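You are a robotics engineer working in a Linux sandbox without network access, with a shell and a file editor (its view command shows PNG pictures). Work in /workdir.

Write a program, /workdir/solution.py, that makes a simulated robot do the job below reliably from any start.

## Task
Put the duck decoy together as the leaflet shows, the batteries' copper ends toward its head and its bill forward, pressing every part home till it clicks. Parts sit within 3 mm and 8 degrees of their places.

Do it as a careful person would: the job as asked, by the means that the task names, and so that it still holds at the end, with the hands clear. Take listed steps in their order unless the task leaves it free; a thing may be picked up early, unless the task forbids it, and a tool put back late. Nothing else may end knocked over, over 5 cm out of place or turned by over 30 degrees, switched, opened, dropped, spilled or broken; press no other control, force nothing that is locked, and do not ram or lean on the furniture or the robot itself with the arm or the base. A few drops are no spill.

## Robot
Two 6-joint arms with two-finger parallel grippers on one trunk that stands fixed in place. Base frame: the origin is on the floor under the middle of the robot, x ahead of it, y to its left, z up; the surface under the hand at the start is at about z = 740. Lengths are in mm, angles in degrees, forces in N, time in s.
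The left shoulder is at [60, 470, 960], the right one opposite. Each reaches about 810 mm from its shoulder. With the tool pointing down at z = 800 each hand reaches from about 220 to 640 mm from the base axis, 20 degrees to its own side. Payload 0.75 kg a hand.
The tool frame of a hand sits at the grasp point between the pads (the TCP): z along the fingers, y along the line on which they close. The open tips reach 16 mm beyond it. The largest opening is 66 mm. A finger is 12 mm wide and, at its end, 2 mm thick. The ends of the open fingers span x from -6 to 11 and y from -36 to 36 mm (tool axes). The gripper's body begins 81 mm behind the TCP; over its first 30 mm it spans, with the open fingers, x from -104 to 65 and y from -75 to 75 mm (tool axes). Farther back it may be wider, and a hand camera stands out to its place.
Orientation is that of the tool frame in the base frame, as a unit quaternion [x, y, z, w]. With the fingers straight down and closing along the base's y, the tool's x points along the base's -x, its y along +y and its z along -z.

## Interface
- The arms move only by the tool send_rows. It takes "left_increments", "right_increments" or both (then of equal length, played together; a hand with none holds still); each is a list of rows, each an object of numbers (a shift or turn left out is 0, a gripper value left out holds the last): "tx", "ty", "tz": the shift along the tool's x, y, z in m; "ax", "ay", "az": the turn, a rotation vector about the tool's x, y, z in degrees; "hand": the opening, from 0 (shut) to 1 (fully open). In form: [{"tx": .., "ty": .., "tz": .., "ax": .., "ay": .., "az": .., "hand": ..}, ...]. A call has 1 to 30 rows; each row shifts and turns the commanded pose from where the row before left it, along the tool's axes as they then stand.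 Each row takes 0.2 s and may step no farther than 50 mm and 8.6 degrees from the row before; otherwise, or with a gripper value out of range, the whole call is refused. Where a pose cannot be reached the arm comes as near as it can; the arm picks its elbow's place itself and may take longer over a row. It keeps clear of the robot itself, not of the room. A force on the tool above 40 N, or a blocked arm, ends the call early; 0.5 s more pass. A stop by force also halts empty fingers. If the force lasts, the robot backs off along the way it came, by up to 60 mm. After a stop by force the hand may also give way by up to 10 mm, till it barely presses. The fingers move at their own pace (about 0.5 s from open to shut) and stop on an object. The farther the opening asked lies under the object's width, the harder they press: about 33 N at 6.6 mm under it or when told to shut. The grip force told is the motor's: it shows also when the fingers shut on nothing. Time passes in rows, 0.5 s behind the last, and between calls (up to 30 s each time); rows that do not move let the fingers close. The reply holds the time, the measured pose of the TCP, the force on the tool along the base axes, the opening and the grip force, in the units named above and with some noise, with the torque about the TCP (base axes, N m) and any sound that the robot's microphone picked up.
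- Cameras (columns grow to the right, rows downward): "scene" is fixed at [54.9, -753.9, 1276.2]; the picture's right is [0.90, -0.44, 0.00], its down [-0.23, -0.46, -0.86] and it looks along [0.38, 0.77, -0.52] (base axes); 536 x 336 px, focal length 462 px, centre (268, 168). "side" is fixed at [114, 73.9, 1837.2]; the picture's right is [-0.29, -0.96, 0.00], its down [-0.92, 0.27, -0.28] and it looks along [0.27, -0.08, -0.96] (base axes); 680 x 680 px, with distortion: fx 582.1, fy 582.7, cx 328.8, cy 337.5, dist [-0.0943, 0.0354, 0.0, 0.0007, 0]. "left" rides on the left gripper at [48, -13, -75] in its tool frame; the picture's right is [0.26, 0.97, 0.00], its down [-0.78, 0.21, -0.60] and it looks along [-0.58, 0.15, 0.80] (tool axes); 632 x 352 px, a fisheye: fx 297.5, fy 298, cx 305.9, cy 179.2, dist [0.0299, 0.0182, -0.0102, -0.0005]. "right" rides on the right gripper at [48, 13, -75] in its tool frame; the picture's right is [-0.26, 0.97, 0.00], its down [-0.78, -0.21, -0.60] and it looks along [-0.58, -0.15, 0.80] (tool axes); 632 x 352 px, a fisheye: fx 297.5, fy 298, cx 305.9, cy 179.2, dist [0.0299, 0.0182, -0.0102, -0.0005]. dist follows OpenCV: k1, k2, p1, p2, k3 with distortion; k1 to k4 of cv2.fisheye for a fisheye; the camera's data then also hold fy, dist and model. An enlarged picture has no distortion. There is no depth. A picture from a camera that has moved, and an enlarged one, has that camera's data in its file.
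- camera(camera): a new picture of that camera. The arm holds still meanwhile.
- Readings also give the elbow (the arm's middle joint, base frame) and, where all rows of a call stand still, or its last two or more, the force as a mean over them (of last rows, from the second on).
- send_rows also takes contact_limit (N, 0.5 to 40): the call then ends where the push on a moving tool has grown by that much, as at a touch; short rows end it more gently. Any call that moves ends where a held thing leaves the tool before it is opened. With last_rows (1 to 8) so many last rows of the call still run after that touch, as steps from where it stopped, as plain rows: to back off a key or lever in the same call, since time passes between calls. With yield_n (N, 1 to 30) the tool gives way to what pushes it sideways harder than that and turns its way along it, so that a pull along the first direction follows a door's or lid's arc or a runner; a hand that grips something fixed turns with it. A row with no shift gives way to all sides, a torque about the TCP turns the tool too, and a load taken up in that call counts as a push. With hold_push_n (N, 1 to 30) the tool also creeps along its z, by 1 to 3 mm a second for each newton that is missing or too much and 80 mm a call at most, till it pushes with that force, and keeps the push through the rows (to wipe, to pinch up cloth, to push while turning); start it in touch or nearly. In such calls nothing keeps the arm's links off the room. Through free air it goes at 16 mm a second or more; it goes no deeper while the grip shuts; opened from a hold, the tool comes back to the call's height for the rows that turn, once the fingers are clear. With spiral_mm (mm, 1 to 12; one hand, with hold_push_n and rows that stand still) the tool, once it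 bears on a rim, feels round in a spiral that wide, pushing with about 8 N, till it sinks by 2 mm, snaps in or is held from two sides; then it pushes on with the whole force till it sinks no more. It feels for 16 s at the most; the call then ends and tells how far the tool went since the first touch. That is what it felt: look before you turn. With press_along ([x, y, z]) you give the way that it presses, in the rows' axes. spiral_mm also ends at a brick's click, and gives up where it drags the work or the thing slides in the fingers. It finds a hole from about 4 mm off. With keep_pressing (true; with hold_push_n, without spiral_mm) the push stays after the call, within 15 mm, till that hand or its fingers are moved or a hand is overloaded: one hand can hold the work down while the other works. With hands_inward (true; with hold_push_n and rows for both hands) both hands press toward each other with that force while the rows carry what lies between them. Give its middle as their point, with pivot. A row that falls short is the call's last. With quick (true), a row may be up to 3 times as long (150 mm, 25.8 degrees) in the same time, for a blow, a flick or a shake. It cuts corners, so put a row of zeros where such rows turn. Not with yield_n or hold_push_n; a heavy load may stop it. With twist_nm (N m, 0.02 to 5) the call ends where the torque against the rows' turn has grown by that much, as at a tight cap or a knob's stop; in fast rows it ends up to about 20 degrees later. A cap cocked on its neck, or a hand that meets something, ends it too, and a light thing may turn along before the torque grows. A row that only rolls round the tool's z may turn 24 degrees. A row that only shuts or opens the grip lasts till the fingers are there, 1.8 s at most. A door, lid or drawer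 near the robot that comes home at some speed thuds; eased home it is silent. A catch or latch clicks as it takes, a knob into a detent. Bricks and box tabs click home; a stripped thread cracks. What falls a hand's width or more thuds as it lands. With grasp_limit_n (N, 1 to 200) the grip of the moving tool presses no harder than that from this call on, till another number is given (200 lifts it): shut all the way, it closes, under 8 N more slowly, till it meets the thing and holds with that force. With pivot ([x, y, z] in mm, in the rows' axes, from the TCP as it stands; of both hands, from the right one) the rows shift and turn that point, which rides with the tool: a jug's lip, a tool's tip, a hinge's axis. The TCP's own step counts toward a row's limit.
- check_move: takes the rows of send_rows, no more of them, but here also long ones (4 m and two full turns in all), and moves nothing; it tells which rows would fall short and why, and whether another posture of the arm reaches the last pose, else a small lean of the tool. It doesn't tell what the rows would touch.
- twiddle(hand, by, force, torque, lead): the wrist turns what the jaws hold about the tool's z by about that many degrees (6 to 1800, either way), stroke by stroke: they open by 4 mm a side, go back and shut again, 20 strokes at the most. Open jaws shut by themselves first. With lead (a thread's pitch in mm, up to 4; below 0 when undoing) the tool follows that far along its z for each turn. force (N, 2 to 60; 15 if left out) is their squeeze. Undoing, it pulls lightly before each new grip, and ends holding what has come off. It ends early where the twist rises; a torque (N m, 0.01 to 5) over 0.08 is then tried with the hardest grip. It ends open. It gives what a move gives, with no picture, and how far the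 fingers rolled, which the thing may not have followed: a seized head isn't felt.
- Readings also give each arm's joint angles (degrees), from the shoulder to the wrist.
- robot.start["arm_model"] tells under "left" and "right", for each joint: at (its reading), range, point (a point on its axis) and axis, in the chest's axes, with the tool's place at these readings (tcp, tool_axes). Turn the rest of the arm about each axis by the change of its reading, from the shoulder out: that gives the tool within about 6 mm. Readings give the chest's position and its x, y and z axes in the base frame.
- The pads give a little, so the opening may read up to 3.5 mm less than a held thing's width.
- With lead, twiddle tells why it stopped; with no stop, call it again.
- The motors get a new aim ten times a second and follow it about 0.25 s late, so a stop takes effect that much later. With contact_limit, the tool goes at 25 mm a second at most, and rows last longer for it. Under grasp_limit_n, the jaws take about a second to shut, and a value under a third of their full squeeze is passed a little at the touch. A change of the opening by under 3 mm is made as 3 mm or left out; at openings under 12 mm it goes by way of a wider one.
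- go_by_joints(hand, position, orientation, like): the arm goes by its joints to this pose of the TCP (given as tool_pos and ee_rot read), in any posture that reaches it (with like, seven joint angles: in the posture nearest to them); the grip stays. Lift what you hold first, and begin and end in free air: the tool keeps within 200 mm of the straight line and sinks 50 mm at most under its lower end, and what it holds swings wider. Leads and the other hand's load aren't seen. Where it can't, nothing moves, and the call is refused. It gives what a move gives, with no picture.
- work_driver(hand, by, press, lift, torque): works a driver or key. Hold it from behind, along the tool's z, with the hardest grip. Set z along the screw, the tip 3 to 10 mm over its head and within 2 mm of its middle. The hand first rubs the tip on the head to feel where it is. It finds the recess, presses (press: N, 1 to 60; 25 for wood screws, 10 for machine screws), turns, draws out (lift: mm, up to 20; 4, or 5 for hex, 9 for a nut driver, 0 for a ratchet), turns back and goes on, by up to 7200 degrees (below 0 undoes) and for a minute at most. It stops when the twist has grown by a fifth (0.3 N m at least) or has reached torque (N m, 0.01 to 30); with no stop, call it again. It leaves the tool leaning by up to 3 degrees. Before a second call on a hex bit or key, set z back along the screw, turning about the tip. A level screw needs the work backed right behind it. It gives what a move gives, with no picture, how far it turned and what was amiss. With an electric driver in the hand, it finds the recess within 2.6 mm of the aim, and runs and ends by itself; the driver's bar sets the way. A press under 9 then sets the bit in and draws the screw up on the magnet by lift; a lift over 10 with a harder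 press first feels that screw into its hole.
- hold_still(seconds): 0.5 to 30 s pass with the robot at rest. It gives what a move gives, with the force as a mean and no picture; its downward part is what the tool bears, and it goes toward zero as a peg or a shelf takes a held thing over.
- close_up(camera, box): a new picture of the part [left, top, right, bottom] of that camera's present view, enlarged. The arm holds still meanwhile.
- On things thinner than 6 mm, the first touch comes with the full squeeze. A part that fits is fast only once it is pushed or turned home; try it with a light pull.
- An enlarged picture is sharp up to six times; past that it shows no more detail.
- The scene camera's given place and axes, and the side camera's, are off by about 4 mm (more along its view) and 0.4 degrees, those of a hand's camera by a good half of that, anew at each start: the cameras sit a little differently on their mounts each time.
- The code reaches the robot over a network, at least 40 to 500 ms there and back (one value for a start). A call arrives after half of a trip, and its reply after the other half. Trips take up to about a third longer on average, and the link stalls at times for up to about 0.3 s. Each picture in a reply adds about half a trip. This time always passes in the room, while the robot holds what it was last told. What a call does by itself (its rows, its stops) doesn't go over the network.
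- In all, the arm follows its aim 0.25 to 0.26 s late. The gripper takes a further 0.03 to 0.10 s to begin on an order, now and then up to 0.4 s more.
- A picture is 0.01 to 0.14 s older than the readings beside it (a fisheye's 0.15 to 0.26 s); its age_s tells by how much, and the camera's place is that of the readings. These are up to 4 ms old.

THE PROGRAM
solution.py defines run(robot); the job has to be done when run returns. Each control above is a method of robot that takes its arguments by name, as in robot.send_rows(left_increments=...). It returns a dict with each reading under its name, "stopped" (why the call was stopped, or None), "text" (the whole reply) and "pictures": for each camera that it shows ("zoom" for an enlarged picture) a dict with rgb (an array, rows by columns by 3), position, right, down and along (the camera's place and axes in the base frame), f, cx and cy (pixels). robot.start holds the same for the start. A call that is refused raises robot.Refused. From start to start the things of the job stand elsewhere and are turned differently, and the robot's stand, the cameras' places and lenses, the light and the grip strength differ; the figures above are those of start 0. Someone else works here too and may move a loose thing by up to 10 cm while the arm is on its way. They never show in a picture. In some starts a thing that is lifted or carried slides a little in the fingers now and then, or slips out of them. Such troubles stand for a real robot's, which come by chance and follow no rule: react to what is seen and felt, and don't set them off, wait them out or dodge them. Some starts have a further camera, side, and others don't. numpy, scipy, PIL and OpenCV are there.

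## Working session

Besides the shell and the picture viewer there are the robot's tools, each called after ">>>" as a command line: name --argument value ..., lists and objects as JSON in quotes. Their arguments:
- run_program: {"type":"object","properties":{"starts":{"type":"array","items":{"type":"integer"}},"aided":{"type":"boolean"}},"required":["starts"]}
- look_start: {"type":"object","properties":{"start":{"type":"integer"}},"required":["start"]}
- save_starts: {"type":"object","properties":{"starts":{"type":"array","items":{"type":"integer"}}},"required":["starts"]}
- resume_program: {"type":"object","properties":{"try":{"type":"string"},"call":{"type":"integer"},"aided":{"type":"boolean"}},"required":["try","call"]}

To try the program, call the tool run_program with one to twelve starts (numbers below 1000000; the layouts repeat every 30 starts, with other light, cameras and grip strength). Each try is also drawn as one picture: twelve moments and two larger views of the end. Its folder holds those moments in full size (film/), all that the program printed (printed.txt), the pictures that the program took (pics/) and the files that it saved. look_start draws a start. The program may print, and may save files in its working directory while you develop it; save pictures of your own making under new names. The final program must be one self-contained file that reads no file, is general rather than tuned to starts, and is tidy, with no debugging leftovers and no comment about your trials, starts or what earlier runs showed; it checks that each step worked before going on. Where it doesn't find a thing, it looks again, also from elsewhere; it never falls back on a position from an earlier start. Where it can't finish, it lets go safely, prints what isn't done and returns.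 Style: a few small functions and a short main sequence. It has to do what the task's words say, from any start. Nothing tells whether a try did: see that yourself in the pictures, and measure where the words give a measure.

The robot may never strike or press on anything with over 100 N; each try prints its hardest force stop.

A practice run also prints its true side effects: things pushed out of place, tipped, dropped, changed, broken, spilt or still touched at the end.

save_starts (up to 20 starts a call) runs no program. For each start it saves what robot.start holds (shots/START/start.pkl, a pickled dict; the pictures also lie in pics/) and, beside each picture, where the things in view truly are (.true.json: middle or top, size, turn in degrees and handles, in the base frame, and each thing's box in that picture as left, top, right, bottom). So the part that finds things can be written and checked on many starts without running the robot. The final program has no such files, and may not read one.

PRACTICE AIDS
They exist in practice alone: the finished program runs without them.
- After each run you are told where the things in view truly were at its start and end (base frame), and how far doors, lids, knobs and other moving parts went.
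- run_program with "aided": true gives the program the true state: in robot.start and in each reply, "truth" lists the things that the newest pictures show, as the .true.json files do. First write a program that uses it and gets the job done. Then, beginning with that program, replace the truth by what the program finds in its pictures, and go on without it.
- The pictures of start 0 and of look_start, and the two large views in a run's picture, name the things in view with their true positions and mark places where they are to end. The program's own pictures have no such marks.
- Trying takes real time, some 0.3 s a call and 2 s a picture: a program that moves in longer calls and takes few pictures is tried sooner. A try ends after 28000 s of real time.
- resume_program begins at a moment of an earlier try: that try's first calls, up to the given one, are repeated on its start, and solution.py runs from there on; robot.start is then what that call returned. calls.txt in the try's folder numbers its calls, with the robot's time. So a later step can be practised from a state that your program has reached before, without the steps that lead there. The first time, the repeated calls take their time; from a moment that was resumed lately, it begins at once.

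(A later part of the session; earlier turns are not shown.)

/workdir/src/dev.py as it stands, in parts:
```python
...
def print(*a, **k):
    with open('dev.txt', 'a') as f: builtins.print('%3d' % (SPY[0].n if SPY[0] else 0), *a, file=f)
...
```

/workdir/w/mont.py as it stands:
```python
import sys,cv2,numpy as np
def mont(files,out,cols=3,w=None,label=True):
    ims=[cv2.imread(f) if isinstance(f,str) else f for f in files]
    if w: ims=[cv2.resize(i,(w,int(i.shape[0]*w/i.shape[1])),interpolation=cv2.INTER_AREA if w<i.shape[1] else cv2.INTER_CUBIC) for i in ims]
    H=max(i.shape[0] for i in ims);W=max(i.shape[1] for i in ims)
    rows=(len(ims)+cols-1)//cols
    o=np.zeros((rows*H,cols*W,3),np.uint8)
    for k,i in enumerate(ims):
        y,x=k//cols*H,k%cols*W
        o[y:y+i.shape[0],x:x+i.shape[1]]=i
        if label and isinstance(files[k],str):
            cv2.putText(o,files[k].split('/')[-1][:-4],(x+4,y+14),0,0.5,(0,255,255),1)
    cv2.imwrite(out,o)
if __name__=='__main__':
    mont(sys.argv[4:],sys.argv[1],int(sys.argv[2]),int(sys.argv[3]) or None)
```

```bash
cd /workdir; awk '$1>=255 && $1<=356' runs/050_start147/dev.txt | grep -v "settle\|survey" | cut -c1-190; echo; grep -n -B8 -A6 "force" runs/050_start148/dev.txt | cut -c1-190 | head -40; echo;  awk '$1>=140 && $1<=170' runs/050_start144/dev.txt | grep -v "settle\|survey" | cut -c1-190
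```

```text
257   in hand [-3.7  0.5  3.1 -0.2  0.3  0.1] 1.00 72 slid False
258 receiver 3 held R26[-0.  0. -1.] [308.1  47.7 843.7]
264   in hand [-0.   0.  -0.1  0.   0.1 -0. ] 1.00 73 slid False
264   duck [ 0.  -0.1 -0.8  0.2 -0.   0.1] 0.99 269
268   duck [ 0.3  0.2  0.  -0.   0.3  0.2] 0.85 165
268   second [ 0.7 -0.2  1.2  0.1  0.2  0.2] 2 0.83 112
273   above [-0.3 -0.  -0.3 -0.   0.2  0.1] F [ 0.7  1.9 -0.6]
274   in 5 [-0.3 -1.  -1.8 -0.1  0.2  0.2] F [1.8 3.4 7.7] 24.8 False
275   in -2 [ 0.1 -0.4  5.3  0.2 -0.1  0.3] F [ 1.3  1.4 15.9] 24.8 False
276     press 8 [-0.  -0.5  2.8  0.2 -0.1  0.3] F [ 2.7  6.  15.8] 24.8 False [0. 0. 0.]
277     press 14 [-0.2 -1.   2.8  0.1 -0.1  0.3] F [ 0.8  2.7 17.7] 24.8 False [0. 0. 0.]
278     press 20 [-0.3 -1.2  2.8 -0.  -0.1  0.3] F [-0.3 -0.5 16.1] 24.8 False [0. 0. 0.]
280      opened [-1.  -1.7 -6.3]
281      back [  0.2   0.3 -10.1]
282  poke left [-0. -0. -1.]
288   look receiver [  3.6   2.1  -3.2   0.3 -13.9  -1.4] 0.97 193
288 the receiver is not as it was seen before
289 receiver 8  L26[-0.  0. -1.] L26[-0.3 -0.  -1. ] [311.4  48.6 843.5]
293   look receiver [-0.  -0.2 -0.4 -1.8  0.  -0.7] 0.89 202
296   at grasp [-0.5  0.8  0.3  0.1 -0.1 -0.1] [ 1.3 -1.2  1.3]
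297   width 24.8 26 [-0.9 -0.7  0.3 -0.1 -0.2 -0.1] [ 2.5 -2.6  6.3] True
299   in hand [ 3.6  1.2 -1.   1.2 13.9 -0.7] 0.95 86 slid False
300 receiver 4 held L26[-0.  0. -1.] [308.1  47.7 843.7]
303   in hand [ 0.   0.  -0.   0.   0.1  0. ] 0.93 86 slid False
303   duck [-0.7  0.4 -0.8 -0.  -0.1 -0.2] 1.00 198
307   duck [ 0.1  0.2 -0.1 -0.   0.1  0.2] 0.95 183
307   second [-0.2 -0.2  0.2 -0.3  0.5 -0. ] 2 0.93 126
311   above [ 0.9 -0.2 -0.2 -0.1 -0.2  0. ] F [ 0.7 -0.7 -0.5]
312   in 5 [-0.3  0.1  1.2 -0.2  0.   0.2] F [ 0.6 -1.9  1.4] 24.8 False
313   in -2 [ 0.3 -0.1  3.8 -0.5 -0.3  0.1] F [-0.8 -1.1 10.3] 24.8 False
314     press 8 [ 0.2 -0.1  1.3 -0.5 -0.3  0.1] F [ 0.3 -0.4 10.9] 24.8 False [0. 0. 0.]
315     press 14 [-0.1  0.1  1.1 -0.4 -0.2  0.1] F [ 1.1 -3.5 14. ] 24.8 False [ 0. -0.  0.]
316     press 20 [-0.5  0.2  0.9 -0.3 -0.2  0.2] F [ 1.4 -1.2 16.4] 24.8 False [ 0. -0.  0.]
318      opened [-0.7  1.3 -4.7]
319      back [ 0.3  0.1 -9.9]
320  poke left [ 0. -0. -1.]
324   look receiver [  4.   -0.   -0.9   1.2 -14.7  -1.4] 0.97 193
324 the receiver is not as it was seen before
325 receiver 8  L26[-0.  0. -1.] L26[-0.3 -0.  -1. ] [311.6  48.  844.1]
329   look receiver [-0.3  0.9 -0.6  2.3  0.6  0.6] 0.94 186
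331   at grasp [ 0.1  0.3  0.1  0.1  0.  -0.1] [ 0.2 -0.4  1.4]
332   width 25.6 26 [-0.5 -0.5 -0.8 -0.  -0.1 -0.1] [ 0.3 -3.8  1.5] True
334   in hand [ 3.6  1.  -2.3  3.7 14.1  0.3] 0.98 88 slid False
335 receiver 9 held L26[-0.   0.1 -1. ] [308.1  47.7 843.7]
338   in hand [ 0.  0. -0. -0.  0.  0.] 0.98 87 slid False
338   duck [-0.6  0.2 -0.7 -0.1 -0.1 -0.2] 0.99 197
342   duck [-0.2  0.5 -0.3 -0.1  0.1  0.2] 0.97 189
342   second [-0.2 -0.2  0.1 -0.6  0.7 -0.8] 2 0.91 119
345   above [-0.5  0.3  0.5  0.3  0.3  0. ] F [ 1.2 -0.5  1.1]
346   in 5 [-0.3 -0.1 -1.1  0.1  0.2 -0.1] F [ 2.2 -1.2  1.2] 25.0 False
347   in -2 [-0.1 -0.4  3.5 -0.2  0.1 -0.2] F [ 0.3  1.3 12.5] 25.0 False
348     press 8 [-0.1 -0.3  0.8 -0.2 -0.  -0.2] F [ 1.  -2.2 14.7] 25.0 False [0. 0. 0.]
349     press 14 [-0.4 -0.1  0.7 -0.2  0.1 -0.2] F [-0.2  0.1 14.3] 25.0 False [-0. -0.  0.]
350       ** snap None []
350     press 20 [ 0.3  0.1 -0.4 -0.3  0.1 -0.4] F [ 4.5 -4.4 21.3] 25.2 True [ 0. -0.  0.]
352      opened [-0.2 -0.2 -0. ]
353      back [-0.7 -0.5 -9.9]
356   look receiver [ 0.3  0.8 -0.4  0.9 -1.9  0.1] 0.97 168
356 STATE s3 call 356 time 847.3 real 941

253-438      settle [-0.5 -1.1  0.7] [[0.01, 0.15, -0.52], [0.01, 0.24, -0.15]]
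254-439   at grasp [-0.2 -0.2 -1.1 -0.2  0.2 -0. ] [0.9 0.4 6.7]
255-440     press 8 [-0.5 -0.6  0.  -0.3 -0.  -0.2] F [1.2 0.  7.5] 0.0 False [0. 0. 0.]
256-441     press 14 [-0.4 -0.5 -0.2 -0.3 -0.  -0. ] F [ 3.2 -2.6 16.6] 0.0 False [0.4 0.5 0. ]
257-442     press 20 [-0.6 -0.2 -0.3 -0.1  0.  -0.2] F [ 2.6 -1.8 21.5] 0.0 False [0.7 1.  0. ]
258-443     press 26 [-0.6 -0.2 -0.3 -0.1  0.  -0.2] F [ 4.8 -3.8 25. ] 0.0 False [1.2 1.2 0. ]
259-444     press 32 [-0.5 -0.4 -2.  -0.3 -0.  -0.2] F [ 3.8 -4.8 27.8] 0.0 False [1.6 1.4 0. ]
260-445     press 38 [-0.4 -0.6 -3.7 -0.2 -0.2 -0. ] F [ 5.9 -5.3 37.2] 0.0 False [2.  1.7 0. ]
261:446       ** snap stopped in row 2 (left hand): the force on the tool passed its limit a []
262-448      back [  0.5   0.  -10.7]
263-451    wide [-0.4  2.7  2.7  0.4  0.1 -2.4] 0.72 238 False
264-451   look head [-0.4  2.7  2.7  0.4  0.1 -2.4] 0.72 238
265-451 STATE s5 call 451 time 977.5 real 1117
266-452 wing 2  L15[ 0.  -0.2 -1. ] L15[ 0.  -0.3 -1. ] [318.  329.6 753.4]
267-457   look wing [-0.1  0.4  3.9 -1.4  1.6  0.3] 0.97 347

142   in hand [ 0.  -0.  -0.1  0.  -0.  -0.1] 0.93 119 slid False
142   duck [ 0.1 -0.3 -0.1  0.1  0.1 -0. ] 0.92 355
146   duck [-0.2 -0.1  0.2 -0.1 -0.2 -0. ] 0.89 460
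146   second [ 0.3  0.3  0.5 -0.5 -1.  -1.5] 2 0.81 238
150   above [ 0.9  0.4 -0.   0.1 -0.  -0. ] F [-3.7  4.   0.2]
151   in 18 [-0.1  0.1 -0.5  0.1 -0.  -0.1] F [ 0.6 -0.9  0.5] 25.0 False
152   in 13 [ 0.2 -0.3 -0.8  0.1 -0.  -0.1] F [ 0.6 -0.4  0.3] 25.0 False
153   in 8 [-0.3 -1.6 -1.1  0.   0.1  0.1] F [-1.9  0.1  2.5] 25.0 False
154   in 3 [-0.8 -2.6  2.2 -0.3 -0.   0. ] F [-0.5 -1.   1.3] 25.0 False
155   in -2 [-0.8 -2.1  3.  -0.2 -0.  -0.3] F [-3.5  1.3  4.7] 25.0 False
156       ** snap None []
156     press 8 [-0.6 -2.2  0.6 -0.2 -0.  -0.3] F [-5.9  6.   9.3] 25.0 True [0. 0. 0.]
158       ** pop None []
158      opened [ 0.5 -0.4  0.5]
159      back [-0.4 -1.1 -8.7]
160  poke left [-0.  0. -1.]
164   look battery [ 0.5  1.9 -0.4  1.1 -0.2  0.3] 0.85 218
166   at grasp [-0.3 -1.   0.2 -0.1  0.2  0. ] [ 1.2 -1.5  1.2]
167       ** snap None []
167     press 8 [-0.4 -0.3 -0.7 -0.2  0.  -0. ] F [ 3.  -3.7 15.5] 0.0 True [0. 0. 0.]
169      back [  1.    1.  -10.2]
```

```bash
cd /workdir; python3 w/sm.py 042 043 044 045 048 049 050 2>/dev/null | grep -o "s2:[^|]*" | sed 's/^s2:[0-9]* //; s/.*H[LR][0-9]* I/I/; s/V[0-9]*//g; s/\[[0-9]* /[/g' | cut -c1-150 | sort | uniq -c | sort -rn | head -40
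```

```text
      5 I snap>14  
      2 I snap>0  
      1 I [receiver caught on its way in] I snap>4 f  
```

```bash
cd /workdir; for t in 037 038 039 040 041 042 044 045 048 049 050; do python3 w/sm.py $t 2>/dev/null; done | grep -o "s2:[^|]*" | sed 's/^s2:[0-9]* //; s/.*H[LR][0-9]* I/I/; s/V[0-9]*//g; s/\[[0-9]* /[/g' | cut -c1-170 | sort | uniq -c | sort -rn | head -40
```

```text
     21 I snap>14  
      8 I snap>8  
      7 I f poke snap>14  
      5 I f snap>14  
      4 I poke snap>14  
      3 I f poke snap>8  
      2 I snap>8 f  
      2 I snap>0  
      2 I poke snap>8  
      2 I poke snap>20  
      2 I f snap>8  
      2 I f poke snap>20  
      1 TL26 [receiver is not as it was seen before] TL26 HR14 thud stop297 [left arm : held thing left tool; comma] thud, thu298  [receiver is not in sight]  
      1 TL26 HR25 thud stop282 [left arm : held thing left tool; comma]  [no hand can take receiver from where i]  [no hand can take receiver from where i]  [no hand can take rec
      1 I snap>14 f  
      1 I snap>14 [left arm cannot go straight on from he] [left arm cannot go straight on from he]  
      1 I snap>0 f  
      1 I snap> f  
      1 I poke [receiver is not as it was seen before] TL26 [left arm : held thing left tool; comma] TL26 I poke snap>14  
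      1 I poke [receiver is not as it was seen before] TL26 I poke [receiver is not as it was seen before] TL26 I snap>14  
      1 I f poke [receiver is not as it was seen before] TR26 I f poke [receiver is not as it was seen before] TR26 I snap>14  
      1 I f [receiver caught on its way in] I f poke snap>14  
      1 I [right arm : held thing left tool; comm] TR26 I f snap>14  
      1 I [receiver caught on its way in] I snap>4 f  
```

```bash
cd /workdir/w; cat > pr.py <<'E'
import glob,re,collections,numpy as np
D=collections.defaultdict(list)
for f in sorted(glob.glob('/workdir/runs/0[345]*_start*/dev.txt')):
    part=None; seq=[]
    for l in open(f).read().split('\n')+['']:
        m=re.match(r' *\d+ (battery|receiver|hatch|head|wing) \d+',l)
        if m: part=m[1]
        m=re.match(r' *\d+ +press (\d+) \[([^\]]*)\] F \[([^\]]*)\] (\S+) (\w+)',l)
        if m and float(m[4])>3: seq.append((int(m[1]),float(m[2].split()[2]),float(m[3].split()[2]),m[5]))
        elif '**' in l: continue
        elif seq:
            if part!='wing' and len(seq)>=3 and seq[2][3]=='False': D[part].append((seq[0][1],seq[1][1],seq[2][1],seq[0][2],seq[1][2],seq[2][2]))
            seq=[]
for k,v in D.items():
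    v=np.array(v); print(k,len(v),'z',np.median(v[:,:3],0),'slide',np.percentile(v[:,1]-v[:,2],[10,50,90]).round(1),'F',np.median(v[:,3:],0))
E
python3 pr.py
```

```text
receiver 41 z [1.4 1.2 1.1] slide [0.  0.1 0.2] F [ 8.8 14.  17.7]
hatch 72 z [1.2 1.1 0.9] slide [0.  0.1 0.5] F [ 8.3  13.95 18.3 ]
head 114 z [4.5  4.   3.15] slide [0.2 0.7 1.4] F [ 8.3  12.7  16.75]
battery 9 z [0.8 0.8 0.8] slide [-0.1  0.   0.4] F [11.1 16.3 21.3]
```

```bash
cd /workdir/w; cat sv.py | head -30; python3 sv.py 3 520 050_start147 288 293 324 329 356 299
```

```text
from dv import *
import sys,core
from mont import mont
ims=[]
cols,w=int(sys.argv[1]),int(sys.argv[2])
for a in sys.argv[3:]:
    if '_' in a: V,duck=views(a);run=a;continue
    raw=a.endswith('r');n=int(a.rstrip('r'));v=min(V,key=lambda v:abs(v.n-n))
    im=draw(v,[] if raw else [(getattr(core,k),v.camera@T) for k,(T,sc) in getattr(v,'fits',{}).items() if sc>0],scale=w/v.rgb.shape[1])
    cv2.putText(im,'%s %d'%(run,v.n),(4,14),0,.5,(0,255,255),1);ims.append(im)
mont(ims,'/workdir/w/a.png',cols)Traceback (most recent call last):
  File "/workdir/w/sv.py", line 7, in <module>
    if '_' in a: V,duck=views(a);run=a;continue
                        ~~~~~^^^
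  File "/workdir/w/dv.py", line 13, in views
    v.rgb=cv2.imread(f)[:,:,::-1].copy();v.image=np.sqrt(np.float32(v.rgb)+10);v.fingers=finger_shape(round(d['width']));v.arm.mount=d['mount'];v.place();out.append(v)
                                                                                                                                                ^^^^^^^
AttributeError: 'View' object has no attribute 'place'
```

View /workdir/w/a.png

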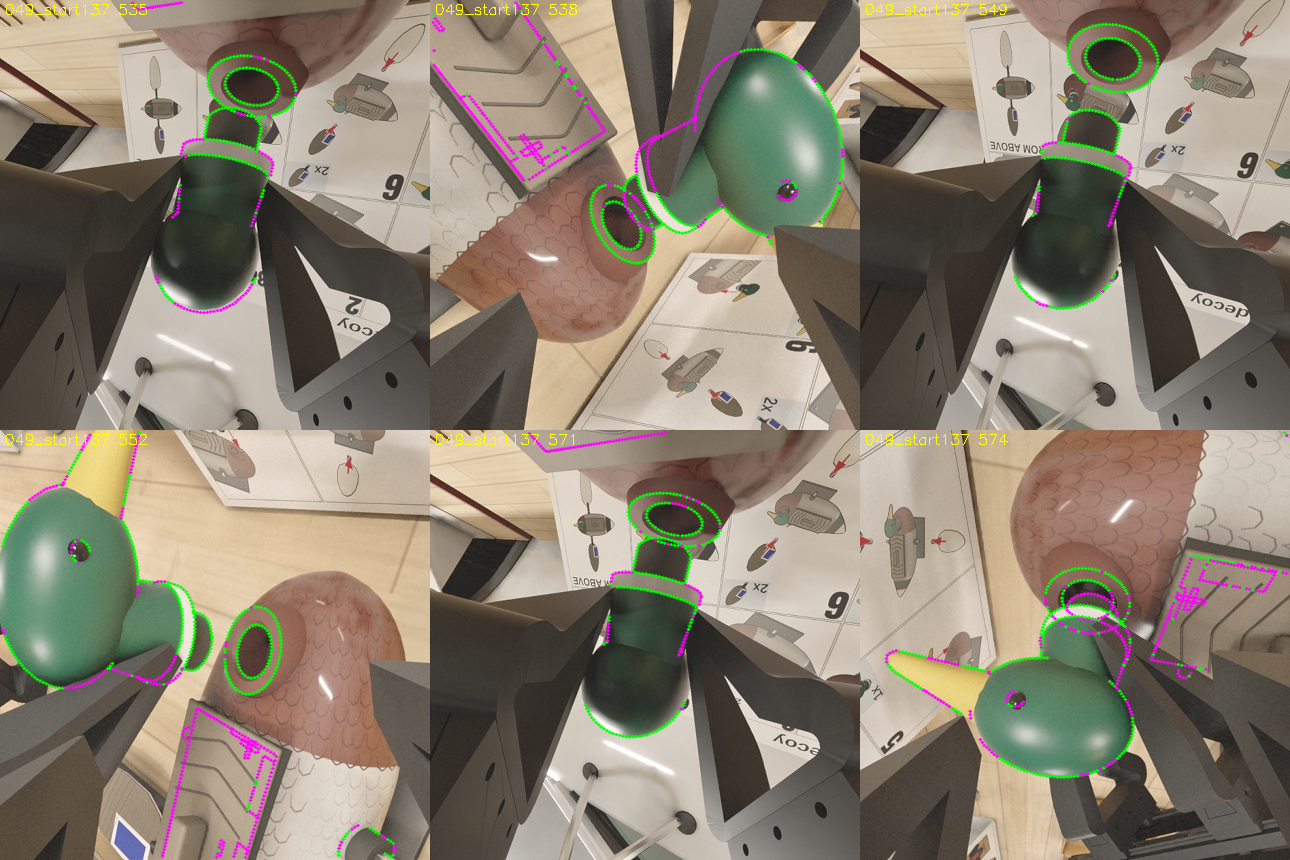

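```bash
cd /workdir/w; sed -i 's/v\.place();/v.tool,v.camera=v.arm.sight_line(v.read,v.arm.error);v.move(np.eye(4));/' dv.py; cat dv.py; python3 sv.py 3 430 050_start147 288 293 324 329 356 299
```

```text
from core import *
import pickle,glob,json
np.set_printoptions(precision=2,suppress=True,linewidth=220)
START=pickle.load(open('/workdir/shots/0/start.pkl','rb'))
class R:
    start=START
    hold_still=camera=staticmethod(lambda **k:START)
def views(run,name='views.pkl'):
    run='/workdir/runs/'+run;D=pickle.load(open(run+'/'+name,'rb'));arms={h:Arm(R,h) for h in('left','right')};F=sorted(glob.glob(run+'/pics/*zoom.png'));out=[]
    for h in arms: arms[h].error=D['error'][h]
    for d,f in zip(D['views'],F[-len(D['views']):]):
        v=View.__new__(View);v.__dict__.update(d);v.arm=arms[d['arm']];v.covers=[];v.file=f
        v.rgb=cv2.imread(f)[:,:,::-1].copy();v.image=np.sqrt(np.float32(v.rgb)+10);v.fingers=finger_shape(round(d['width']));v.arm.mount=d['mount'];v.tool,v.camera=v.arm.sight_line(v.read,v.arm.error);v.move(np.eye(4));out.append(v)
    return out,D['duck']
def draw(v,items,scale=1.,gamma=.7,crop=None,dots=True):
    im=cv2.resize((255*(v.rgb[:,:,::-1]/255)**gamma).astype(np.uint8),None,fx=scale,fy=scale,interpolation=cv2.INTER_CUBIC)
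    for shape,T in items:
        X,n,tint=shape.edges(v,T)
        if not len(X): continue
        u=v.pixels(carry(T,X));at,s=v.crossings(u,n,tint,4);ok=(s*np.exp(-.5*(at/.9)**2)).max(1)>.15
        for p,o in zip(u,ok): cv2.circle(im,tuple(((p+.5)*scale*16-8).astype(int).tolist()),16,(0,255,0) if o else (255,0,255),-1,cv2.LINE_AA,4)
    if crop is not None: x0,y0,x1,y1=(np.array(crop)*scale).astype(int);im=im[y0:y1,x0:x1]
    return im
```

View /workdir/w/a.png

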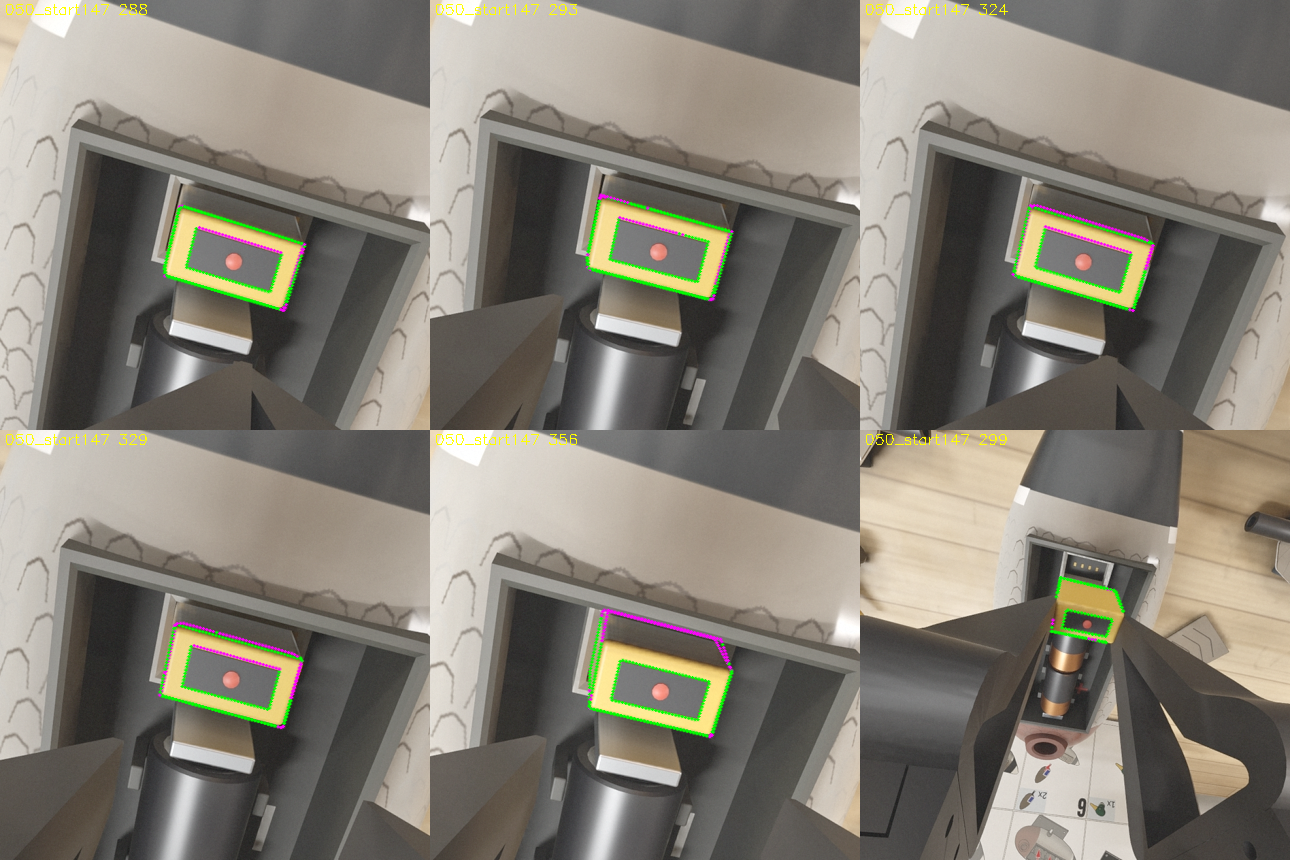

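>>> run_program --starts '[144,149,150,151,152,153,154,155]'

```text
start 144: the program ran to its end; ended at 1296 s after 539 calls; force stops 0; side effects: none; picture: runs/051_start144/film.png
truly, at the start (base frame, mm): decoy battery middle [612.0, -112.0, 753.0], turned -60.0 degrees; decoy battery middle [477.0, -223.0, 753.0], turned 47.0 degrees; remote receiver middle [394.0, 397.0, 747.0], turned -91.0 degrees; battery hatch middle [491.0, 283.0, 752.0], turned -155.0 degrees; duck head middle [684.0, -238.0, 759.0], turned -177.0 degrees; decoy wing middle [316.0, 340.0, 759.0], turned 0.0 degrees; decoy wing middle [316.0, -150.0, 759.0], turned 180.0 degrees; brown fuse middle [323.0, -515.0, 762.0], turned 0.0 degrees; yellow fuse middle [363.0, -515.0, 762.0], turned 0.0 degrees; green fuse middle [403.0, -515.0, 762.0], turned 0.0 degrees; fuse block lid middle [550.0, -720.0, 767.0], turned -90.0 degrees; orange fuse middle [443.0, -515.0, 762.0], turned 0.0 degrees; red fuse middle [483.0, -515.0, 762.0], turned 0.0 degrees; white fuse middle [523.0, -515.0, 762.0], turned 0.0 degrees; blue fuse middle [563.0, -515.0, 762.0], turned 0.0 degrees; fuse block leaflet middle [735.0, -720.0, 873.0], turned -90.0 degrees
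truly, at the end (base frame, mm): decoy battery middle [463.0, 95.0, 849.0], turned 0.0 degrees; decoy battery middle [411.0, 95.0, 849.0], turned 0.0 degrees; remote receiver middle [366.0, 95.0, 844.0], turned 0.0 degrees; battery hatch middle [423.0, 95.0, 873.0], turned -180.0 degrees; duck head middle [554.0, 95.0, 892.0], turned 0.0 degrees; decoy wing middle [460.0, 277.0, 824.0], turned 0.0 degrees; decoy wing middle [460.0, -87.0, 824.0], turned 0.0 degrees; brown fuse middle [323.0, -515.0, 762.0], turned 0.0 degrees; yellow fuse middle [363.0, -515.0, 762.0], turned 0.0 degrees; green fuse middle [403.0, -515.0, 762.0], turned 0.0 degrees; orange fuse middle [443.0, -515.0, 762.0], turned 0.0 degrees; red fuse middle [483.0, -515.0, 762.0], turned 0.0 degrees; scrap tray middle [423.0, 733.0, 755.0], turned -90.0 degrees; white fuse middle [523.0, -515.0, 762.0], turned 0.0 degrees; fuse block lid middle [550.0, -720.0, 767.0], turned -90.0 degrees; blue fuse middle [563.0, -515.0, 762.0], turned 0.0 degrees
[]

start 149: the program ran to its end; ended at 1041 s after 512 calls; force stops 0; side effects: none; picture: runs/051_start149/film.png
truly, at the start (base frame, mm): decoy battery middle [395.0, -127.0, 753.0], turned 167.0 degrees; decoy battery middle [576.0, -238.0, 753.0], turned 179.0 degrees; remote receiver middle [354.0, 429.0, 747.0], turned 48.0 degrees; battery hatch middle [449.0, 196.0, 752.0], turned -14.0 degrees; duck head middle [489.0, -273.0, 767.0], turned -158.0 degrees; decoy wing middle [266.0, 290.0, 759.0], turned 0.0 degrees; decoy wing middle [266.0, -200.0, 759.0], turned -180.0 degrees; yellow fuse middle [313.0, -565.0, 762.0], turned 0.0 degrees; green fuse middle [353.0, -565.0, 762.0], turned 0.0 degrees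; brown fuse middle [273.0, -565.0, 762.0], turned 0.0 degrees; orange fuse middle [393.0, -565.0, 762.0], turned 0.0 degrees; fuse block lid middle [500.0, -770.0, 767.0], turned -90.0 degrees; red fuse middle [433.0, -565.0, 762.0], turned 0.0 degrees; white fuse middle [473.0, -565.0, 762.0], turned 0.0 degrees; blue fuse middle [513.0, -565.0, 762.0], turned 0.0 degrees; fuse block leaflet middle [685.0, -770.0, 873.0], turned -90.0 degrees
truly, at the end (base frame, mm): decoy battery middle [413.0, 45.0, 849.0], turned 0.0 degrees; decoy battery middle [361.0, 45.0, 849.0], turned 0.0 degrees; remote receiver middle [316.0, 45.0, 844.0], turned 0.0 degrees; battery hatch middle [373.0, 45.0, 873.0], turned -180.0 degrees; duck head middle [505.0, 46.0, 891.0], turned 0.0 degrees; decoy wing middle [410.0, 227.0, 824.0], turned 0.0 degrees; decoy wing middle [410.0, -137.0, 824.0], turned 0.0 degrees; brown fuse middle [273.0, -565.0, 762.0], turned 0.0 degrees; yellow fuse middle [313.0, -565.0, 762.0], turned 0.0 degrees; green fuse middle [353.0, -565.0, 762.0], turned 0.0 degrees; orange fuse middle [393.0, -565.0, 762.0], turned 0.0 degrees; red fuse middle [433.0, -565.0, 762.0], turned 0.0 degrees; scrap tray middle [373.0, 683.0, 755.0], turned -90.0 degrees; white fuse middle [473.0, -565.0, 762.0], turned 0.0 degrees; blue fuse middle [513.0, -565.0, 762.0], turned 0.0 degrees; fuse block lid middle [500.0, -770.0, 767.0], turned -90.0 degrees
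[]

start 150: the program ran to its end; ended at 1139 s after 506 calls; force stops 0; side effects: none; picture: runs/051_start150/film.png
truly, at the start (base frame, mm): decoy battery middle [491.0, -312.0, 753.0], turned -63.0 degrees; decoy battery middle [526.0, -185.0, 753.0], turned 171.0 degrees; remote receiver middle [406.0, 260.0, 747.0], turned 93.0 degrees; battery hatch middle [475.0, 384.0, 752.0], turned 102.0 degrees; duck head middle [421.0, -176.0, 759.0], turned 92.0 degrees; decoy wing middle [316.0, 240.0, 759.0], turned 0.0 degrees; decoy wing middle [316.0, -250.0, 759.0], turned 180.0 degrees; duck decoy leaflet middle [697.0, -87.0, 873.0], turned -83.0 degrees
truly, at the end (base frame, mm): decoy battery middle [463.0, -5.0, 849.0], turned 0.0 degrees; decoy battery middle [411.0, -5.0, 849.0], turned 0.0 degrees; remote receiver middle [366.0, -5.0, 844.0], turned -179.0 degrees; battery hatch middle [423.0, -5.0, 873.0], turned 0.0 degrees; duck head middle [556.0, -6.0, 891.0], turned 0.0 degrees; decoy wing middle [460.0, 177.0, 824.0], turned 0.0 degrees; decoy wing middle [460.0, -187.0, 824.0], turned 0.0 degrees; brown fuse middle [323.0, -615.0, 762.0], turned 0.0 degrees; yellow fuse middle [363.0, -615.0, 762.0], turned 0.0 degrees; green fuse middle [403.0, -615.0, 762.0], turned 0.0 degrees; orange fuse middle [443.0, -615.0, 762.0], turned 0.0 degrees; scrap tray middle [423.0, 633.0, 755.0], turned -90.0 degrees; red fuse middle [483.0, -615.0, 762.0], turned 0.0 degrees; white fuse middle [523.0, -615.0, 762.0], turned 0.0 degrees; blue fuse middle [563.0, -615.0, 762.0], turned 0.0 degrees
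[]

start 151: the program ran to its end; ended at 1395 s after 591 calls; force stops 0; side effects: none; picture: runs/051_start151/film.png
truly, at the start (base frame, mm): decoy battery middle [378.0, -117.0, 753.0], turned 44.0 degrees; decoy battery middle [670.0, -229.0, 753.0], turned -86.0 degrees; remote receiver middle [372.0, 288.0, 747.0], turned 45.0 degrees; battery hatch middle [512.0, 514.0, 752.0], turned -64.0 degrees; duck head middle [513.0, -221.0, 758.0], turned -58.0 degrees; decoy wing middle [266.0, 390.0, 759.0], turned 0.0 degrees; decoy wing middle [266.0, -100.0, 759.0], turned 180.0 degrees; orange fuse middle [393.0, -465.0, 762.0], turned 0.0 degrees; green fuse middle [353.0, -465.0, 762.0], turned 0.0 degrees; red fuse middle [433.0, -465.0, 762.0], turned 0.0 degrees; yellow fuse middle [313.0, -465.0, 762.0], turned 0.0 degrees; white fuse middle [473.0, -465.0, 762.0], turned 0.0 degrees; brown fuse middle [273.0, -465.0, 762.0], turned 0.0 degrees; blue fuse middle [513.0, -465.0, 762.0], turned 0.0 degrees
truly, at the end (base frame, mm): decoy battery middle [413.0, 145.0, 849.0], turned 1.0 degrees; decoy battery middle [361.0, 145.0, 849.0], turned 0.0 degrees; remote receiver middle [316.0, 145.0, 845.0], turned 1.0 degrees; battery hatch middle [373.0, 145.0, 873.0], turned -180.0 degrees; duck head middle [506.0, 145.0, 891.0], turned 0.0 degrees; decoy wing middle [410.0, 327.0, 824.0], turned 0.0 degrees; decoy wing middle [410.0, -37.0, 824.0], turned 0.0 degrees; brown fuse middle [273.0, -465.0, 762.0], turned 0.0 degrees; yellow fuse middle [313.0, -465.0, 762.0], turned 0.0 degrees; green fuse middle [353.0, -465.0, 762.0], turned 0.0 degrees; orange fuse middle [393.0, -465.0, 762.0], turned 0.0 degrees; red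 fuse middle [433.0, -465.0, 762.0], turned 0.0 degrees; scrap tray middle [373.0, 783.0, 755.0], turned -90.0 degrees; fuse block lid middle [500.0, -670.0, 767.0], turned -90.0 degrees; white fuse middle [473.0, -465.0, 762.0], turned 0.0 degrees; blue fuse middle [513.0, -465.0, 762.0], turned 0.0 degrees
[]

start 152: the program ran to its end; ended at 1076 s after 514 calls; force stops 0; side effects: none; picture: runs/051_start152/film.png
truly, at the start (base frame, mm): decoy battery middle [396.0, -138.0, 753.0], turned 115.0 degrees; decoy battery middle [279.0, 31.0, 753.0], turned -111.0 degrees; remote receiver middle [398.0, 250.0, 747.0], turned 11.0 degrees; battery hatch middle [643.0, 450.0, 752.0], turned 13.0 degrees; duck head middle [566.0, -150.0, 765.0], turned -95.0 degrees; decoy wing middle [316.0, 340.0, 759.0], turned 0.0 degrees; decoy wing middle [316.0, -150.0, 759.0], turned 180.0 degrees; duck decoy leaflet middle [722.0, 109.0, 873.0], turned -91.0 degrees
truly, at the end (base frame, mm): decoy battery middle [463.0, 95.0, 849.0], turned -1.0 degrees; decoy battery middle [411.0, 95.0, 849.0], turned -1.0 degrees; remote receiver middle [366.0, 95.0, 844.0], turned -1.0 degrees; battery hatch middle [423.0, 95.0, 873.0], turned 0.0 degrees; duck head middle [554.0, 96.0, 892.0], turned 0.0 degrees; decoy wing middle [460.0, 277.0, 824.0], turned 0.0 degrees; decoy wing middle [460.0, -87.0, 824.0], turned 0.0 degrees; brown fuse middle [323.0, -515.0, 762.0], turned 0.0 degrees; yellow fuse middle [363.0, -515.0, 762.0], turned 0.0 degrees; green fuse middle [403.0, -515.0, 762.0], turned 0.0 degrees; orange fuse middle [443.0, -515.0, 762.0], turned 0.0 degrees; scrap tray middle [423.0, 733.0, 755.0], turned -90.0 degrees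; red fuse middle [483.0, -515.0, 762.0], turned 0.0 degrees; white fuse middle [523.0, -515.0, 762.0], turned 0.0 degrees; fuse block lid middle [550.0, -720.0, 767.0], turned -90.0 degrees; blue fuse middle [563.0, -515.0, 762.0], turned 0.0 degrees
[]

start 153: the program ran to its end; ended at 953 s after 452 calls; force stops 0; side effects: none; picture: runs/051_start153/film.png
truly, at the start (base frame, mm): decoy battery middle [492.0, -397.0, 753.0], turned 21.0 degrees; decoy battery middle [476.0, -280.0, 753.0], turned 156.0 degrees; remote receiver middle [489.0, 236.0, 747.0], turned -126.0 degrees; battery hatch middle [539.0, 55.0, 752.0], turned -109.0 degrees; duck head middle [427.0, -489.0, 759.0], turned -78.0 degrees; decoy wing middle [316.0, 140.0, 759.0], turned 0.0 degrees; decoy wing middle [316.0, -350.0, 759.0], turned 180.0 degrees; brown fuse middle [323.0, -715.0, 762.0], turned 0.0 degrees; yellow fuse middle [363.0, -715.0, 762.0], turned 0.0 degrees; green fuse middle [403.0, -715.0, 762.0], turned 0.0 degrees
truly, at the end (base frame, mm): decoy battery middle [411.0, -105.0, 849.0], turned 0.0 degrees; decoy battery middle [463.0, -105.0, 849.0], turned 0.0 degrees; remote receiver middle [366.0, -105.0, 844.0], turned 178.0 degrees; battery hatch middle [423.0, -105.0, 873.0], turned -180.0 degrees; duck head middle [553.0, -105.0, 893.0], turned 2.0 degrees; decoy wing middle [460.0, 77.0, 824.0], turned 0.0 degrees; decoy wing middle [460.0, -287.0, 824.0], turned 0.0 degrees; brown fuse middle [323.0, -715.0, 762.0], turned 0.0 degrees; yellow fuse middle [363.0, -715.0, 762.0], turned 0.0 degrees; green fuse middle [403.0, -715.0, 762.0], turned 0.0 degrees; orange fuse middle [443.0, -715.0, 762.0], turned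 0.0 degrees; scrap tray middle [423.0, 533.0, 755.0], turned -90.0 degrees; red fuse middle [483.0, -715.0, 762.0], turned 0.0 degrees; white fuse middle [523.0, -715.0, 762.0], turned 0.0 degrees; blue fuse middle [563.0, -715.0, 762.0], turned 0.0 degrees
[]

start 154: the program ran to its end; ended at 1086 s after 492 calls; force stops 0; side effects: none; picture: runs/051_start154/film.png
truly, at the start (base frame, mm): decoy battery middle [404.0, -386.0, 753.0], turned -72.0 degrees; decoy battery middle [658.0, -395.0, 753.0], turned 173.0 degrees; remote receiver middle [459.0, 99.0, 747.0], turned -11.0 degrees; battery hatch middle [442.0, 298.0, 752.0], turned 59.0 degrees; duck head middle [506.0, -373.0, 756.0], turned 133.0 degrees; decoy wing middle [316.0, 190.0, 759.0], turned 0.0 degrees; decoy wing middle [316.0, -300.0, 759.0], turned 180.0 degrees; brown fuse middle [323.0, -665.0, 762.0], turned 0.0 degrees; yellow fuse middle [363.0, -665.0, 762.0], turned 0.0 degrees; green fuse middle [403.0, -665.0, 762.0], turned 0.0 degrees; orange fuse middle [443.0, -665.0, 762.0], turned 0.0 degrees; red fuse middle [483.0, -665.0, 762.0], turned 0.0 degrees; white fuse middle [523.0, -665.0, 762.0], turned 0.0 degrees; duck decoy leaflet middle [703.0, 9.0, 873.0], turned -85.0 degrees
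truly, at the end (base frame, mm): decoy battery middle [463.0, -55.0, 849.0], turned 0.0 degrees; decoy battery middle [411.0, -55.0, 849.0], turned -1.0 degrees; remote receiver middle [366.0, -55.0, 844.0], turned -180.0 degrees; battery hatch middle [423.0, -55.0, 873.0], turned -180.0 degrees; duck head middle [553.0, -56.0, 893.0], turned 0.0 degrees; decoy wing middle [460.0, 127.0, 824.0], turned 0.0 degrees; decoy wing middle [460.0, -237.0, 824.0], turned 0.0 degrees; brown fuse middle [323.0, -665.0, 762.0], turned 0.0 degrees; yellow fuse middle [363.0, -665.0, 762.0], turned 0.0 degrees; green fuse middle [403.0, -665.0, 762.0], turned 0.0 degrees; orange fuse middle [443.0, -665.0, 762.0], turned 0.0 degrees; scrap tray middle [423.0, 583.0, 755.0], turned -90.0 degrees; red fuse middle [483.0, -665.0, 762.0], turned 0.0 degrees; white fuse middle [523.0, -665.0, 762.0], turned 0.0 degrees; blue fuse middle [563.0, -665.0, 762.0], turned 0.0 degrees
[]

start 155: the program ran to its end; ended at 1415 s after 674 calls; force stops 0; side effects: none; picture: runs/051_start155/film.png
truly, at the start (base frame, mm): decoy battery middle [366.0, -272.0, 753.0], turned 149.0 degrees; decoy battery middle [543.0, -347.0, 757.0], turned 135.0 degrees; remote receiver middle [440.0, 57.0, 747.0], turned 54.0 degrees; battery hatch middle [517.0, 312.0, 752.0], turned 8.0 degrees; duck head middle [383.0, -407.0, 759.0], turned 102.0 degrees; decoy wing middle [266.0, 190.0, 759.0], turned 0.0 degrees; decoy wing middle [266.0, -300.0, 759.0], turned 180.0 degrees; duck decoy leaflet middle [671.0, -19.0, 873.0], turned -90.0 degrees; green fuse middle [353.0, -665.0, 762.0], turned 0.0 degrees; yellow fuse middle [313.0, -665.0, 762.0], turned 0.0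 degrees; orange fuse middle [393.0, -665.0, 762.0], turned 0.0 degrees; brown fuse middle [273.0, -665.0, 762.0], turned 0.0 degrees; red fuse middle [433.0, -665.0, 762.0], turned 0.0 degrees
truly, at the end (base frame, mm): decoy battery middle [361.0, -55.0, 849.0], turned 1.0 degrees; decoy battery middle [413.0, -55.0, 849.0], turned 0.0 degrees; remote receiver middle [316.0, -55.0, 844.0], turned 0.0 degrees; battery hatch middle [373.0, -55.0, 873.0], turned 180.0 degrees; duck head middle [504.0, -55.0, 892.0], turned 1.0 degrees; decoy wing middle [410.0, 127.0, 824.0], turned 0.0 degrees; decoy wing middle [410.0, -237.0, 824.0], turned 0.0 degrees; brown fuse middle [273.0, -665.0, 762.0], turned 0.0 degrees; yellow fuse middle [313.0, -665.0, 762.0], turned 0.0 degrees; green fuse middle [353.0, -665.0, 762.0], turned 0.0 degrees; orange fuse middle [393.0, -665.0, 762.0], turned 0.0 degrees; scrap tray middle [373.0, 583.0, 755.0], turned -90.0 degrees; red fuse middle [433.0, -665.0, 762.0], turned 0.0 degrees; white fuse middle [473.0, -665.0, 762.0], turned 0.0 degrees; blue fuse middle [513.0, -665.0, 762.0], turned 0.0 degrees
[]
```

```bash
cd /workdir; python3 w/sm.py 051 | cut -c1-1100
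```

```text
051_start144  | s0:95 [96 no hand can take battery from where it] V100 TR50 HL26 I snap>8  | s1:162 TR50 HL26 I snap>14  | s2:221 TL26 HR25 HL26 I snap>20  | s3:293 TL47 I poke snap>14  | s4:341 TR15 HL35 I f poke snap>20  | s5:411 TL15 I f snap>8  | s6:453 TR15 HL4 HR15 I f snap>14 f  | calls 539 real 1073 s robot 1295.7
051_start149  | s0:88 TR50 HL26 I snap>14  | s1:148 TR50 HL26 I snap>8  | s2:205 TL26 HR14 HL26 I snap>8  | s3:283 TL47 I snap>14  | s4:318 TR35 [325 head is not as it was seen before] TR35 HL41 I poke snap>20  | s5:400 TL15 I f snap>26 f  | s6:433 TR15 HL4 HR15 I snap> f  | calls 512 real 969 s robot 1040.8
051_start150  | s0:93 TR26 I snap>  | s1:127 TR26 [140 right arm : held thing left tool; comm] V147 TR26 [154 battery is not as it was seen before] TR26 I poke snap>14  | s2:203 TL25 HR26 I f poke snap>14  | s3:272 TL47 I snap>14  | s4:310 TR35 HL41 I f poke snap>20  | s5:389 TL15 I snap>26 f  | s6:427 TR15 HL4 HR15 I snap> f  | calls 506 real 987 s robot 1138.9
051_start151  | s0:107 TR50 HL26 I snap>8  | s1:163 TR50 HL26 HR26 HL26 I snap>8 pop None 261 poke snap>8  | s2:277 TL26 HR25 HL26 I f snap>20  | s3:356 TL47 I snap> f  | s4:394 TR35 HL41 I poke snap>20  | s5:473 TL15 I snap>26 f  | s6:510 TR15 HL4 HR15 I snap> f  | calls 591 real 1201 s robot 1395.1
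051_start152  | s0:93 TR50 HL26 I snap>  | s1:148 TL26 I snap>14  | s2:188 TL26 HR25 HL26 I snap>8  | s3:259 TL12 I poke snap>20  | s4:305 TR15 HL35 [328 head is not as it was seen before] HL35 I poke snap>14  | s5:391 TL15 I f snap>8  | s6:431 TR15 HL4 HR15 I f snap>14 f  | calls 514 real 989 s robot 1075.5
051_start153  | s0:85 TR26 I snap>  | s1:119 TR26 I snap>  | s2:150 TL25 HR26 I snap>20  | s3:204 TL47 I snap>14  | s4:242 TR35 HL35 I f poke snap>26  | s5:323 TL15 I f snap>32 f  | s6:363 TR15 HL4 [385 wing is not as it was seen before] HL4 HR15 I f snap>14  | calls 452 real 885 s robot 952.9
051_start154  | s0:106 TR26 I snap>8  | s1:144 TR26 I snap>14  | s2:178 TL25 HR26 I f snap>14  | s3:237 TL47 I poke snap>20  | s4:288 TR15 [293 head is not as it was seen before] TR35 HL35 I poke snap>14  | s5:366 TL15 I f f snap>20  | s6:414 TR15 HL4 HR15 I f snap>26  | calls 492 real 960 s robot 1085.7
051_start155  | s0:130 TR26 [137 battery is not as it was seen before] TR26 I snap>8  | s1:173 TR26 I snap>14  | s2:209 TL25 [216 receiver is not as it was seen before] TL25 [221 receiver is not as it was seen before] TL25 [226 receiver is not as it was seen before] TL25 HR26 HL25 [266 receiver is not where it should be] HL25 [277 receiver is not where it should be] HL25 HR26 [308 receiver is not where it should be] HR26 [320 receiver is not where it should be] HR26 [332 receiver is not where it should be] HR26 [343 receiver is not where it should be] V357 TL14 HR26 I poke snap>14  | s3:435 TL47 I f snap>14  | s4:471 TR15 HL35 I poke snap>14  | s5:544 TL15 I f snap>20 f  | s6:586 TR15 HL4 HR15 I f snap> f  | calls 674 real 1249 s robot 1415.0
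```

```bash
cd /workdir; awk '$1>=209 && $1<=380' runs/051_start155/dev.txt | grep -v "settle\|survey\|  duck\|back " | cut -c1-170 | head -70; cd w; python3 sv.py 4 330 051_start155 216 221 226 242 266 277 308 320
```

```text
209    wide [-0.5 -0.4  0.4 -0.5 -5.8  0.9] 0.75 256 False
209   look battery [-0.5 -0.4  0.4 -0.5 -5.8  0.9] 0.75 256
209 STATE s2 call 209 time 447.8 real 453
210 receiver 37  L25[-0.1 -0.2 -1. ] R26[ 0.3  0.5 -0.8] R26[-0.5 -0.  -0.9] [443.3  56.6 744.5]
216    wide [-0.8  0.3 -0.3 -3.9 -3.9 -2. ] 0.66 204 False
216   look receiver [-0.8  0.3 -0.3 -3.9 -3.9 -2. ] 0.66 204
216    label turned [ 0.1  0.  -0.1  0. ] 0.90
216 the receiver is not as it was seen before
217 receiver 50  L25[-0.1 -0.2 -1. ] R26[ 0.   0.8 -0.6] R26[-0.5 -0.  -0.9] [442.5  56.9 744.2]
221    wide [ 0.3  2.2  4.  -7.4 30.3 -4.5] 0.87 203 True
221   look receiver [ 0.3  2.2  4.  -7.4 30.3 -4.5] 0.87 203
221 the receiver is not as it was seen before
222 receiver 24  L25[-0.3 -0.3 -0.9] R26[ 0.9  0.4 -0.2] R26[-0.3 -0.  -1. ] [442.8  59.1 748.2]
226    wide [ 0.4  0.4  0.6 -6.7 10.  -2. ] 0.73 196 False
226   look receiver [ 0.4  0.4  0.6 -6.7 10.  -2. ] 0.73 196
226 the receiver is not as it was seen before
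227 receiver 35  L25[-0.3 -0.5 -0.8] R26[ 0.7  0.5 -0.5] R26[-0.3 -0.  -1. ] [443.2  59.5 748.8]
231    wide [-1.3 -1.4  1.1  7.7 -3.8  2.1] 0.73 198 False
231   look receiver [-1.3 -1.4  1.1  7.7 -3.8  2.1] 0.73 198
233   at grasp [ 0.7  0.7 -0.2  0.  -0.1  0.1] [-3.9  4.   0.3]
234   width 25.2 25 [ 0.9 -0.5 -0.4 -0.1 -0.1  0.2] [-4.2  2.8  1.7] True
236   in hand [-0.6 -0.9 -0.7 -2.4 -1.9 -1.5] 0.54 67 slid False
236    wide [ -0.    0.   -0.  -20.2  26.5   0.3] 0.86 66 True
237 receiver 51 held R26[ 0.   1.  -0.3] L25[ 0.1 -1.   0.2] R26[ 0.7  0.3 -0.6] R26[-0.3 -0.  -1. ] [381.5 164.7 935.8]
241   in hand [ 0.1 -0.1 -0.2 -0.4 -0.4  0.3] 0.82 66 slid False
245    wide [ 0.8  2.1 -2.   1.9 -6.3  0.5] 0.79 106 False
245   look receiver [ 0.8  2.1 -2.   1.9 -6.3  0.5] 0.79 106
249   at grasp [ 0.  -0.5  0.   0.  -0.4 -0.1] [-2.1 -3.4  0.9]
250   width 23.4 26 [ 0.3 -0.3  0.9  0.  -0.4  0. ] [-1.8 -4.4  1.6] True
251      opened [-0.4  2.   0. ]
255   in hand [ 1.1 -0.   0.4  0.   0.2 -0. ] 0.24 34 slid False
255    wide [ 1.1  0.4  0.2  0.1 -0.1 -0.2] 0.24 34 False
256 receiver 40 held L25[-0.1 -1.   0.2] R26[0.9 0.4 0. ] R26[-0.3 -0.  -1. ] [419.7  94.4 971.2]
262   in hand [ 0.7  0.   0.2 -0.   0.1  0. ] 0.24 34 slid False
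262    wide [-0.5  0.2 -0.5 -0.1  0.1  0.1] 0.24 34 False
266    wide [ 0.   0.9  4.8 -0.8 -3.1 -1.1] 0.38 206 False
266   look receiver [ 0.   0.9  4.8 -0.8 -3.1 -1.1] 0.38 206
266 the receiver is not where it should be
267 receiver 40 held L25[ 0.2 -1.   0. ] R26[ 0.2  0.6 -0.7] R26[-0.3 -0.  -1. ] [402.2  82.6 970.7]
273   in hand [ 1.   0.   0.3 -0.4  0.2  1.1] 0.26 34 slid False
273    wide [-4.3 -2.   4.4  4.5  2.   0.9] 0.63 27 True
277    wide [-1.1  6.3 -0.4  2.3 -2.  -1. ] 0.32 179 False
277   look receiver [-1.1  6.3 -0.4  2.3 -2.  -1. ] 0.32 179
277 the receiver is not where it should be
278 receiver 58 held L25[ 0.1 -1.   0.2] R26[ 0.5  0.5 -0.7] R26[-0.5 -0.  -0.9] [344.2  55.6 943.6]
284   in hand [-0.1 -0.   0.2 -0.4 -0.   0.2] 0.64 28 slid False
284    wide [ 0.1  0.2 -0.   0.3  0.3  0.2] 0.64 28 False
289    wide [-0.5  6.  -3.3 -0.6 -0.6 -0.5] 0.52 178 False
289   look receiver [-0.5  6.  -3.3 -0.6 -0.6 -0.5] 0.52 178
291   at grasp [-0.1  0.  -0.6  0.3  0.  -0.1] [-2.   2.6  2.4]
292   width 25.6 25 [ 0.5 -0.5 -0.   0.1  0.  -0. ] [-2.3  2.5  2.7] True
293      opened [-0.9  0.   2.7]
297   in hand [-1.3 -1.1  0.3  0.8  0.7 -1.5] 0.42 66 slid False
297    wide [-1.7 -0.4  0.2  1.   1.5 -0.3] 0.42 66 False
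298 receiver 25 held R26[ 0.7  0.4 -0.5] R26[-0.5 -0.  -0.9] [357.1  78.4 889.6]
303   in hand [-1.3 -1.1  0.1  0.5  1.1 -0.6] 0.38 66 slid False
303    wide [-0.3  0.1 -1.7 -0.2  0.5  1.2] 0.38 66 False
308    wide [-0.8  2.2 -0.6 -1.7 -0.6  2.2] 0.44 140 False
308   look receiver [-0.8  2.2 -0.6 -1.7 -0.6  2.2] 0.44 140
308 the receiver is not where it should be
309 receiver 32 held R26[ 0.6  0.5 -0.6] R26[-0.3 -0.  -1. ] [417.5 143.6 859.7]
315   in hand [-1.4 -1.2  0.3  1.   0.1 -1.5] 0.44 66 slid False
315    wide [-0.6  0.8 -1.5  1.1  0.7  1.2] 0.44 66 False
320    wide [ 0.6 -1.  -1.6 -2.  -3.4 -0.9] 0.34 162 False
320   look receiver [ 0.6 -1.  -1.6 -2.  -3.4 -0.9] 0.34 162
320 the receiver is not where it should be
321 receiver 28 held R26[ 0.8  0.4 -0.5] R26[-0.5 -0.  -0.9] [378.7 124.6 868.7]
327   in hand [-1.6 -1.1  0.1  0.8  0.  -1.7] 0.41 66 slid False
327    wide [-0.6  1.4 -1.1  1.5  0.3  1. ] 0.41 66 False
332    wide [ 1.3  3.7  1.7  0.4 -0.8  1.5] 0.45 121 False
```

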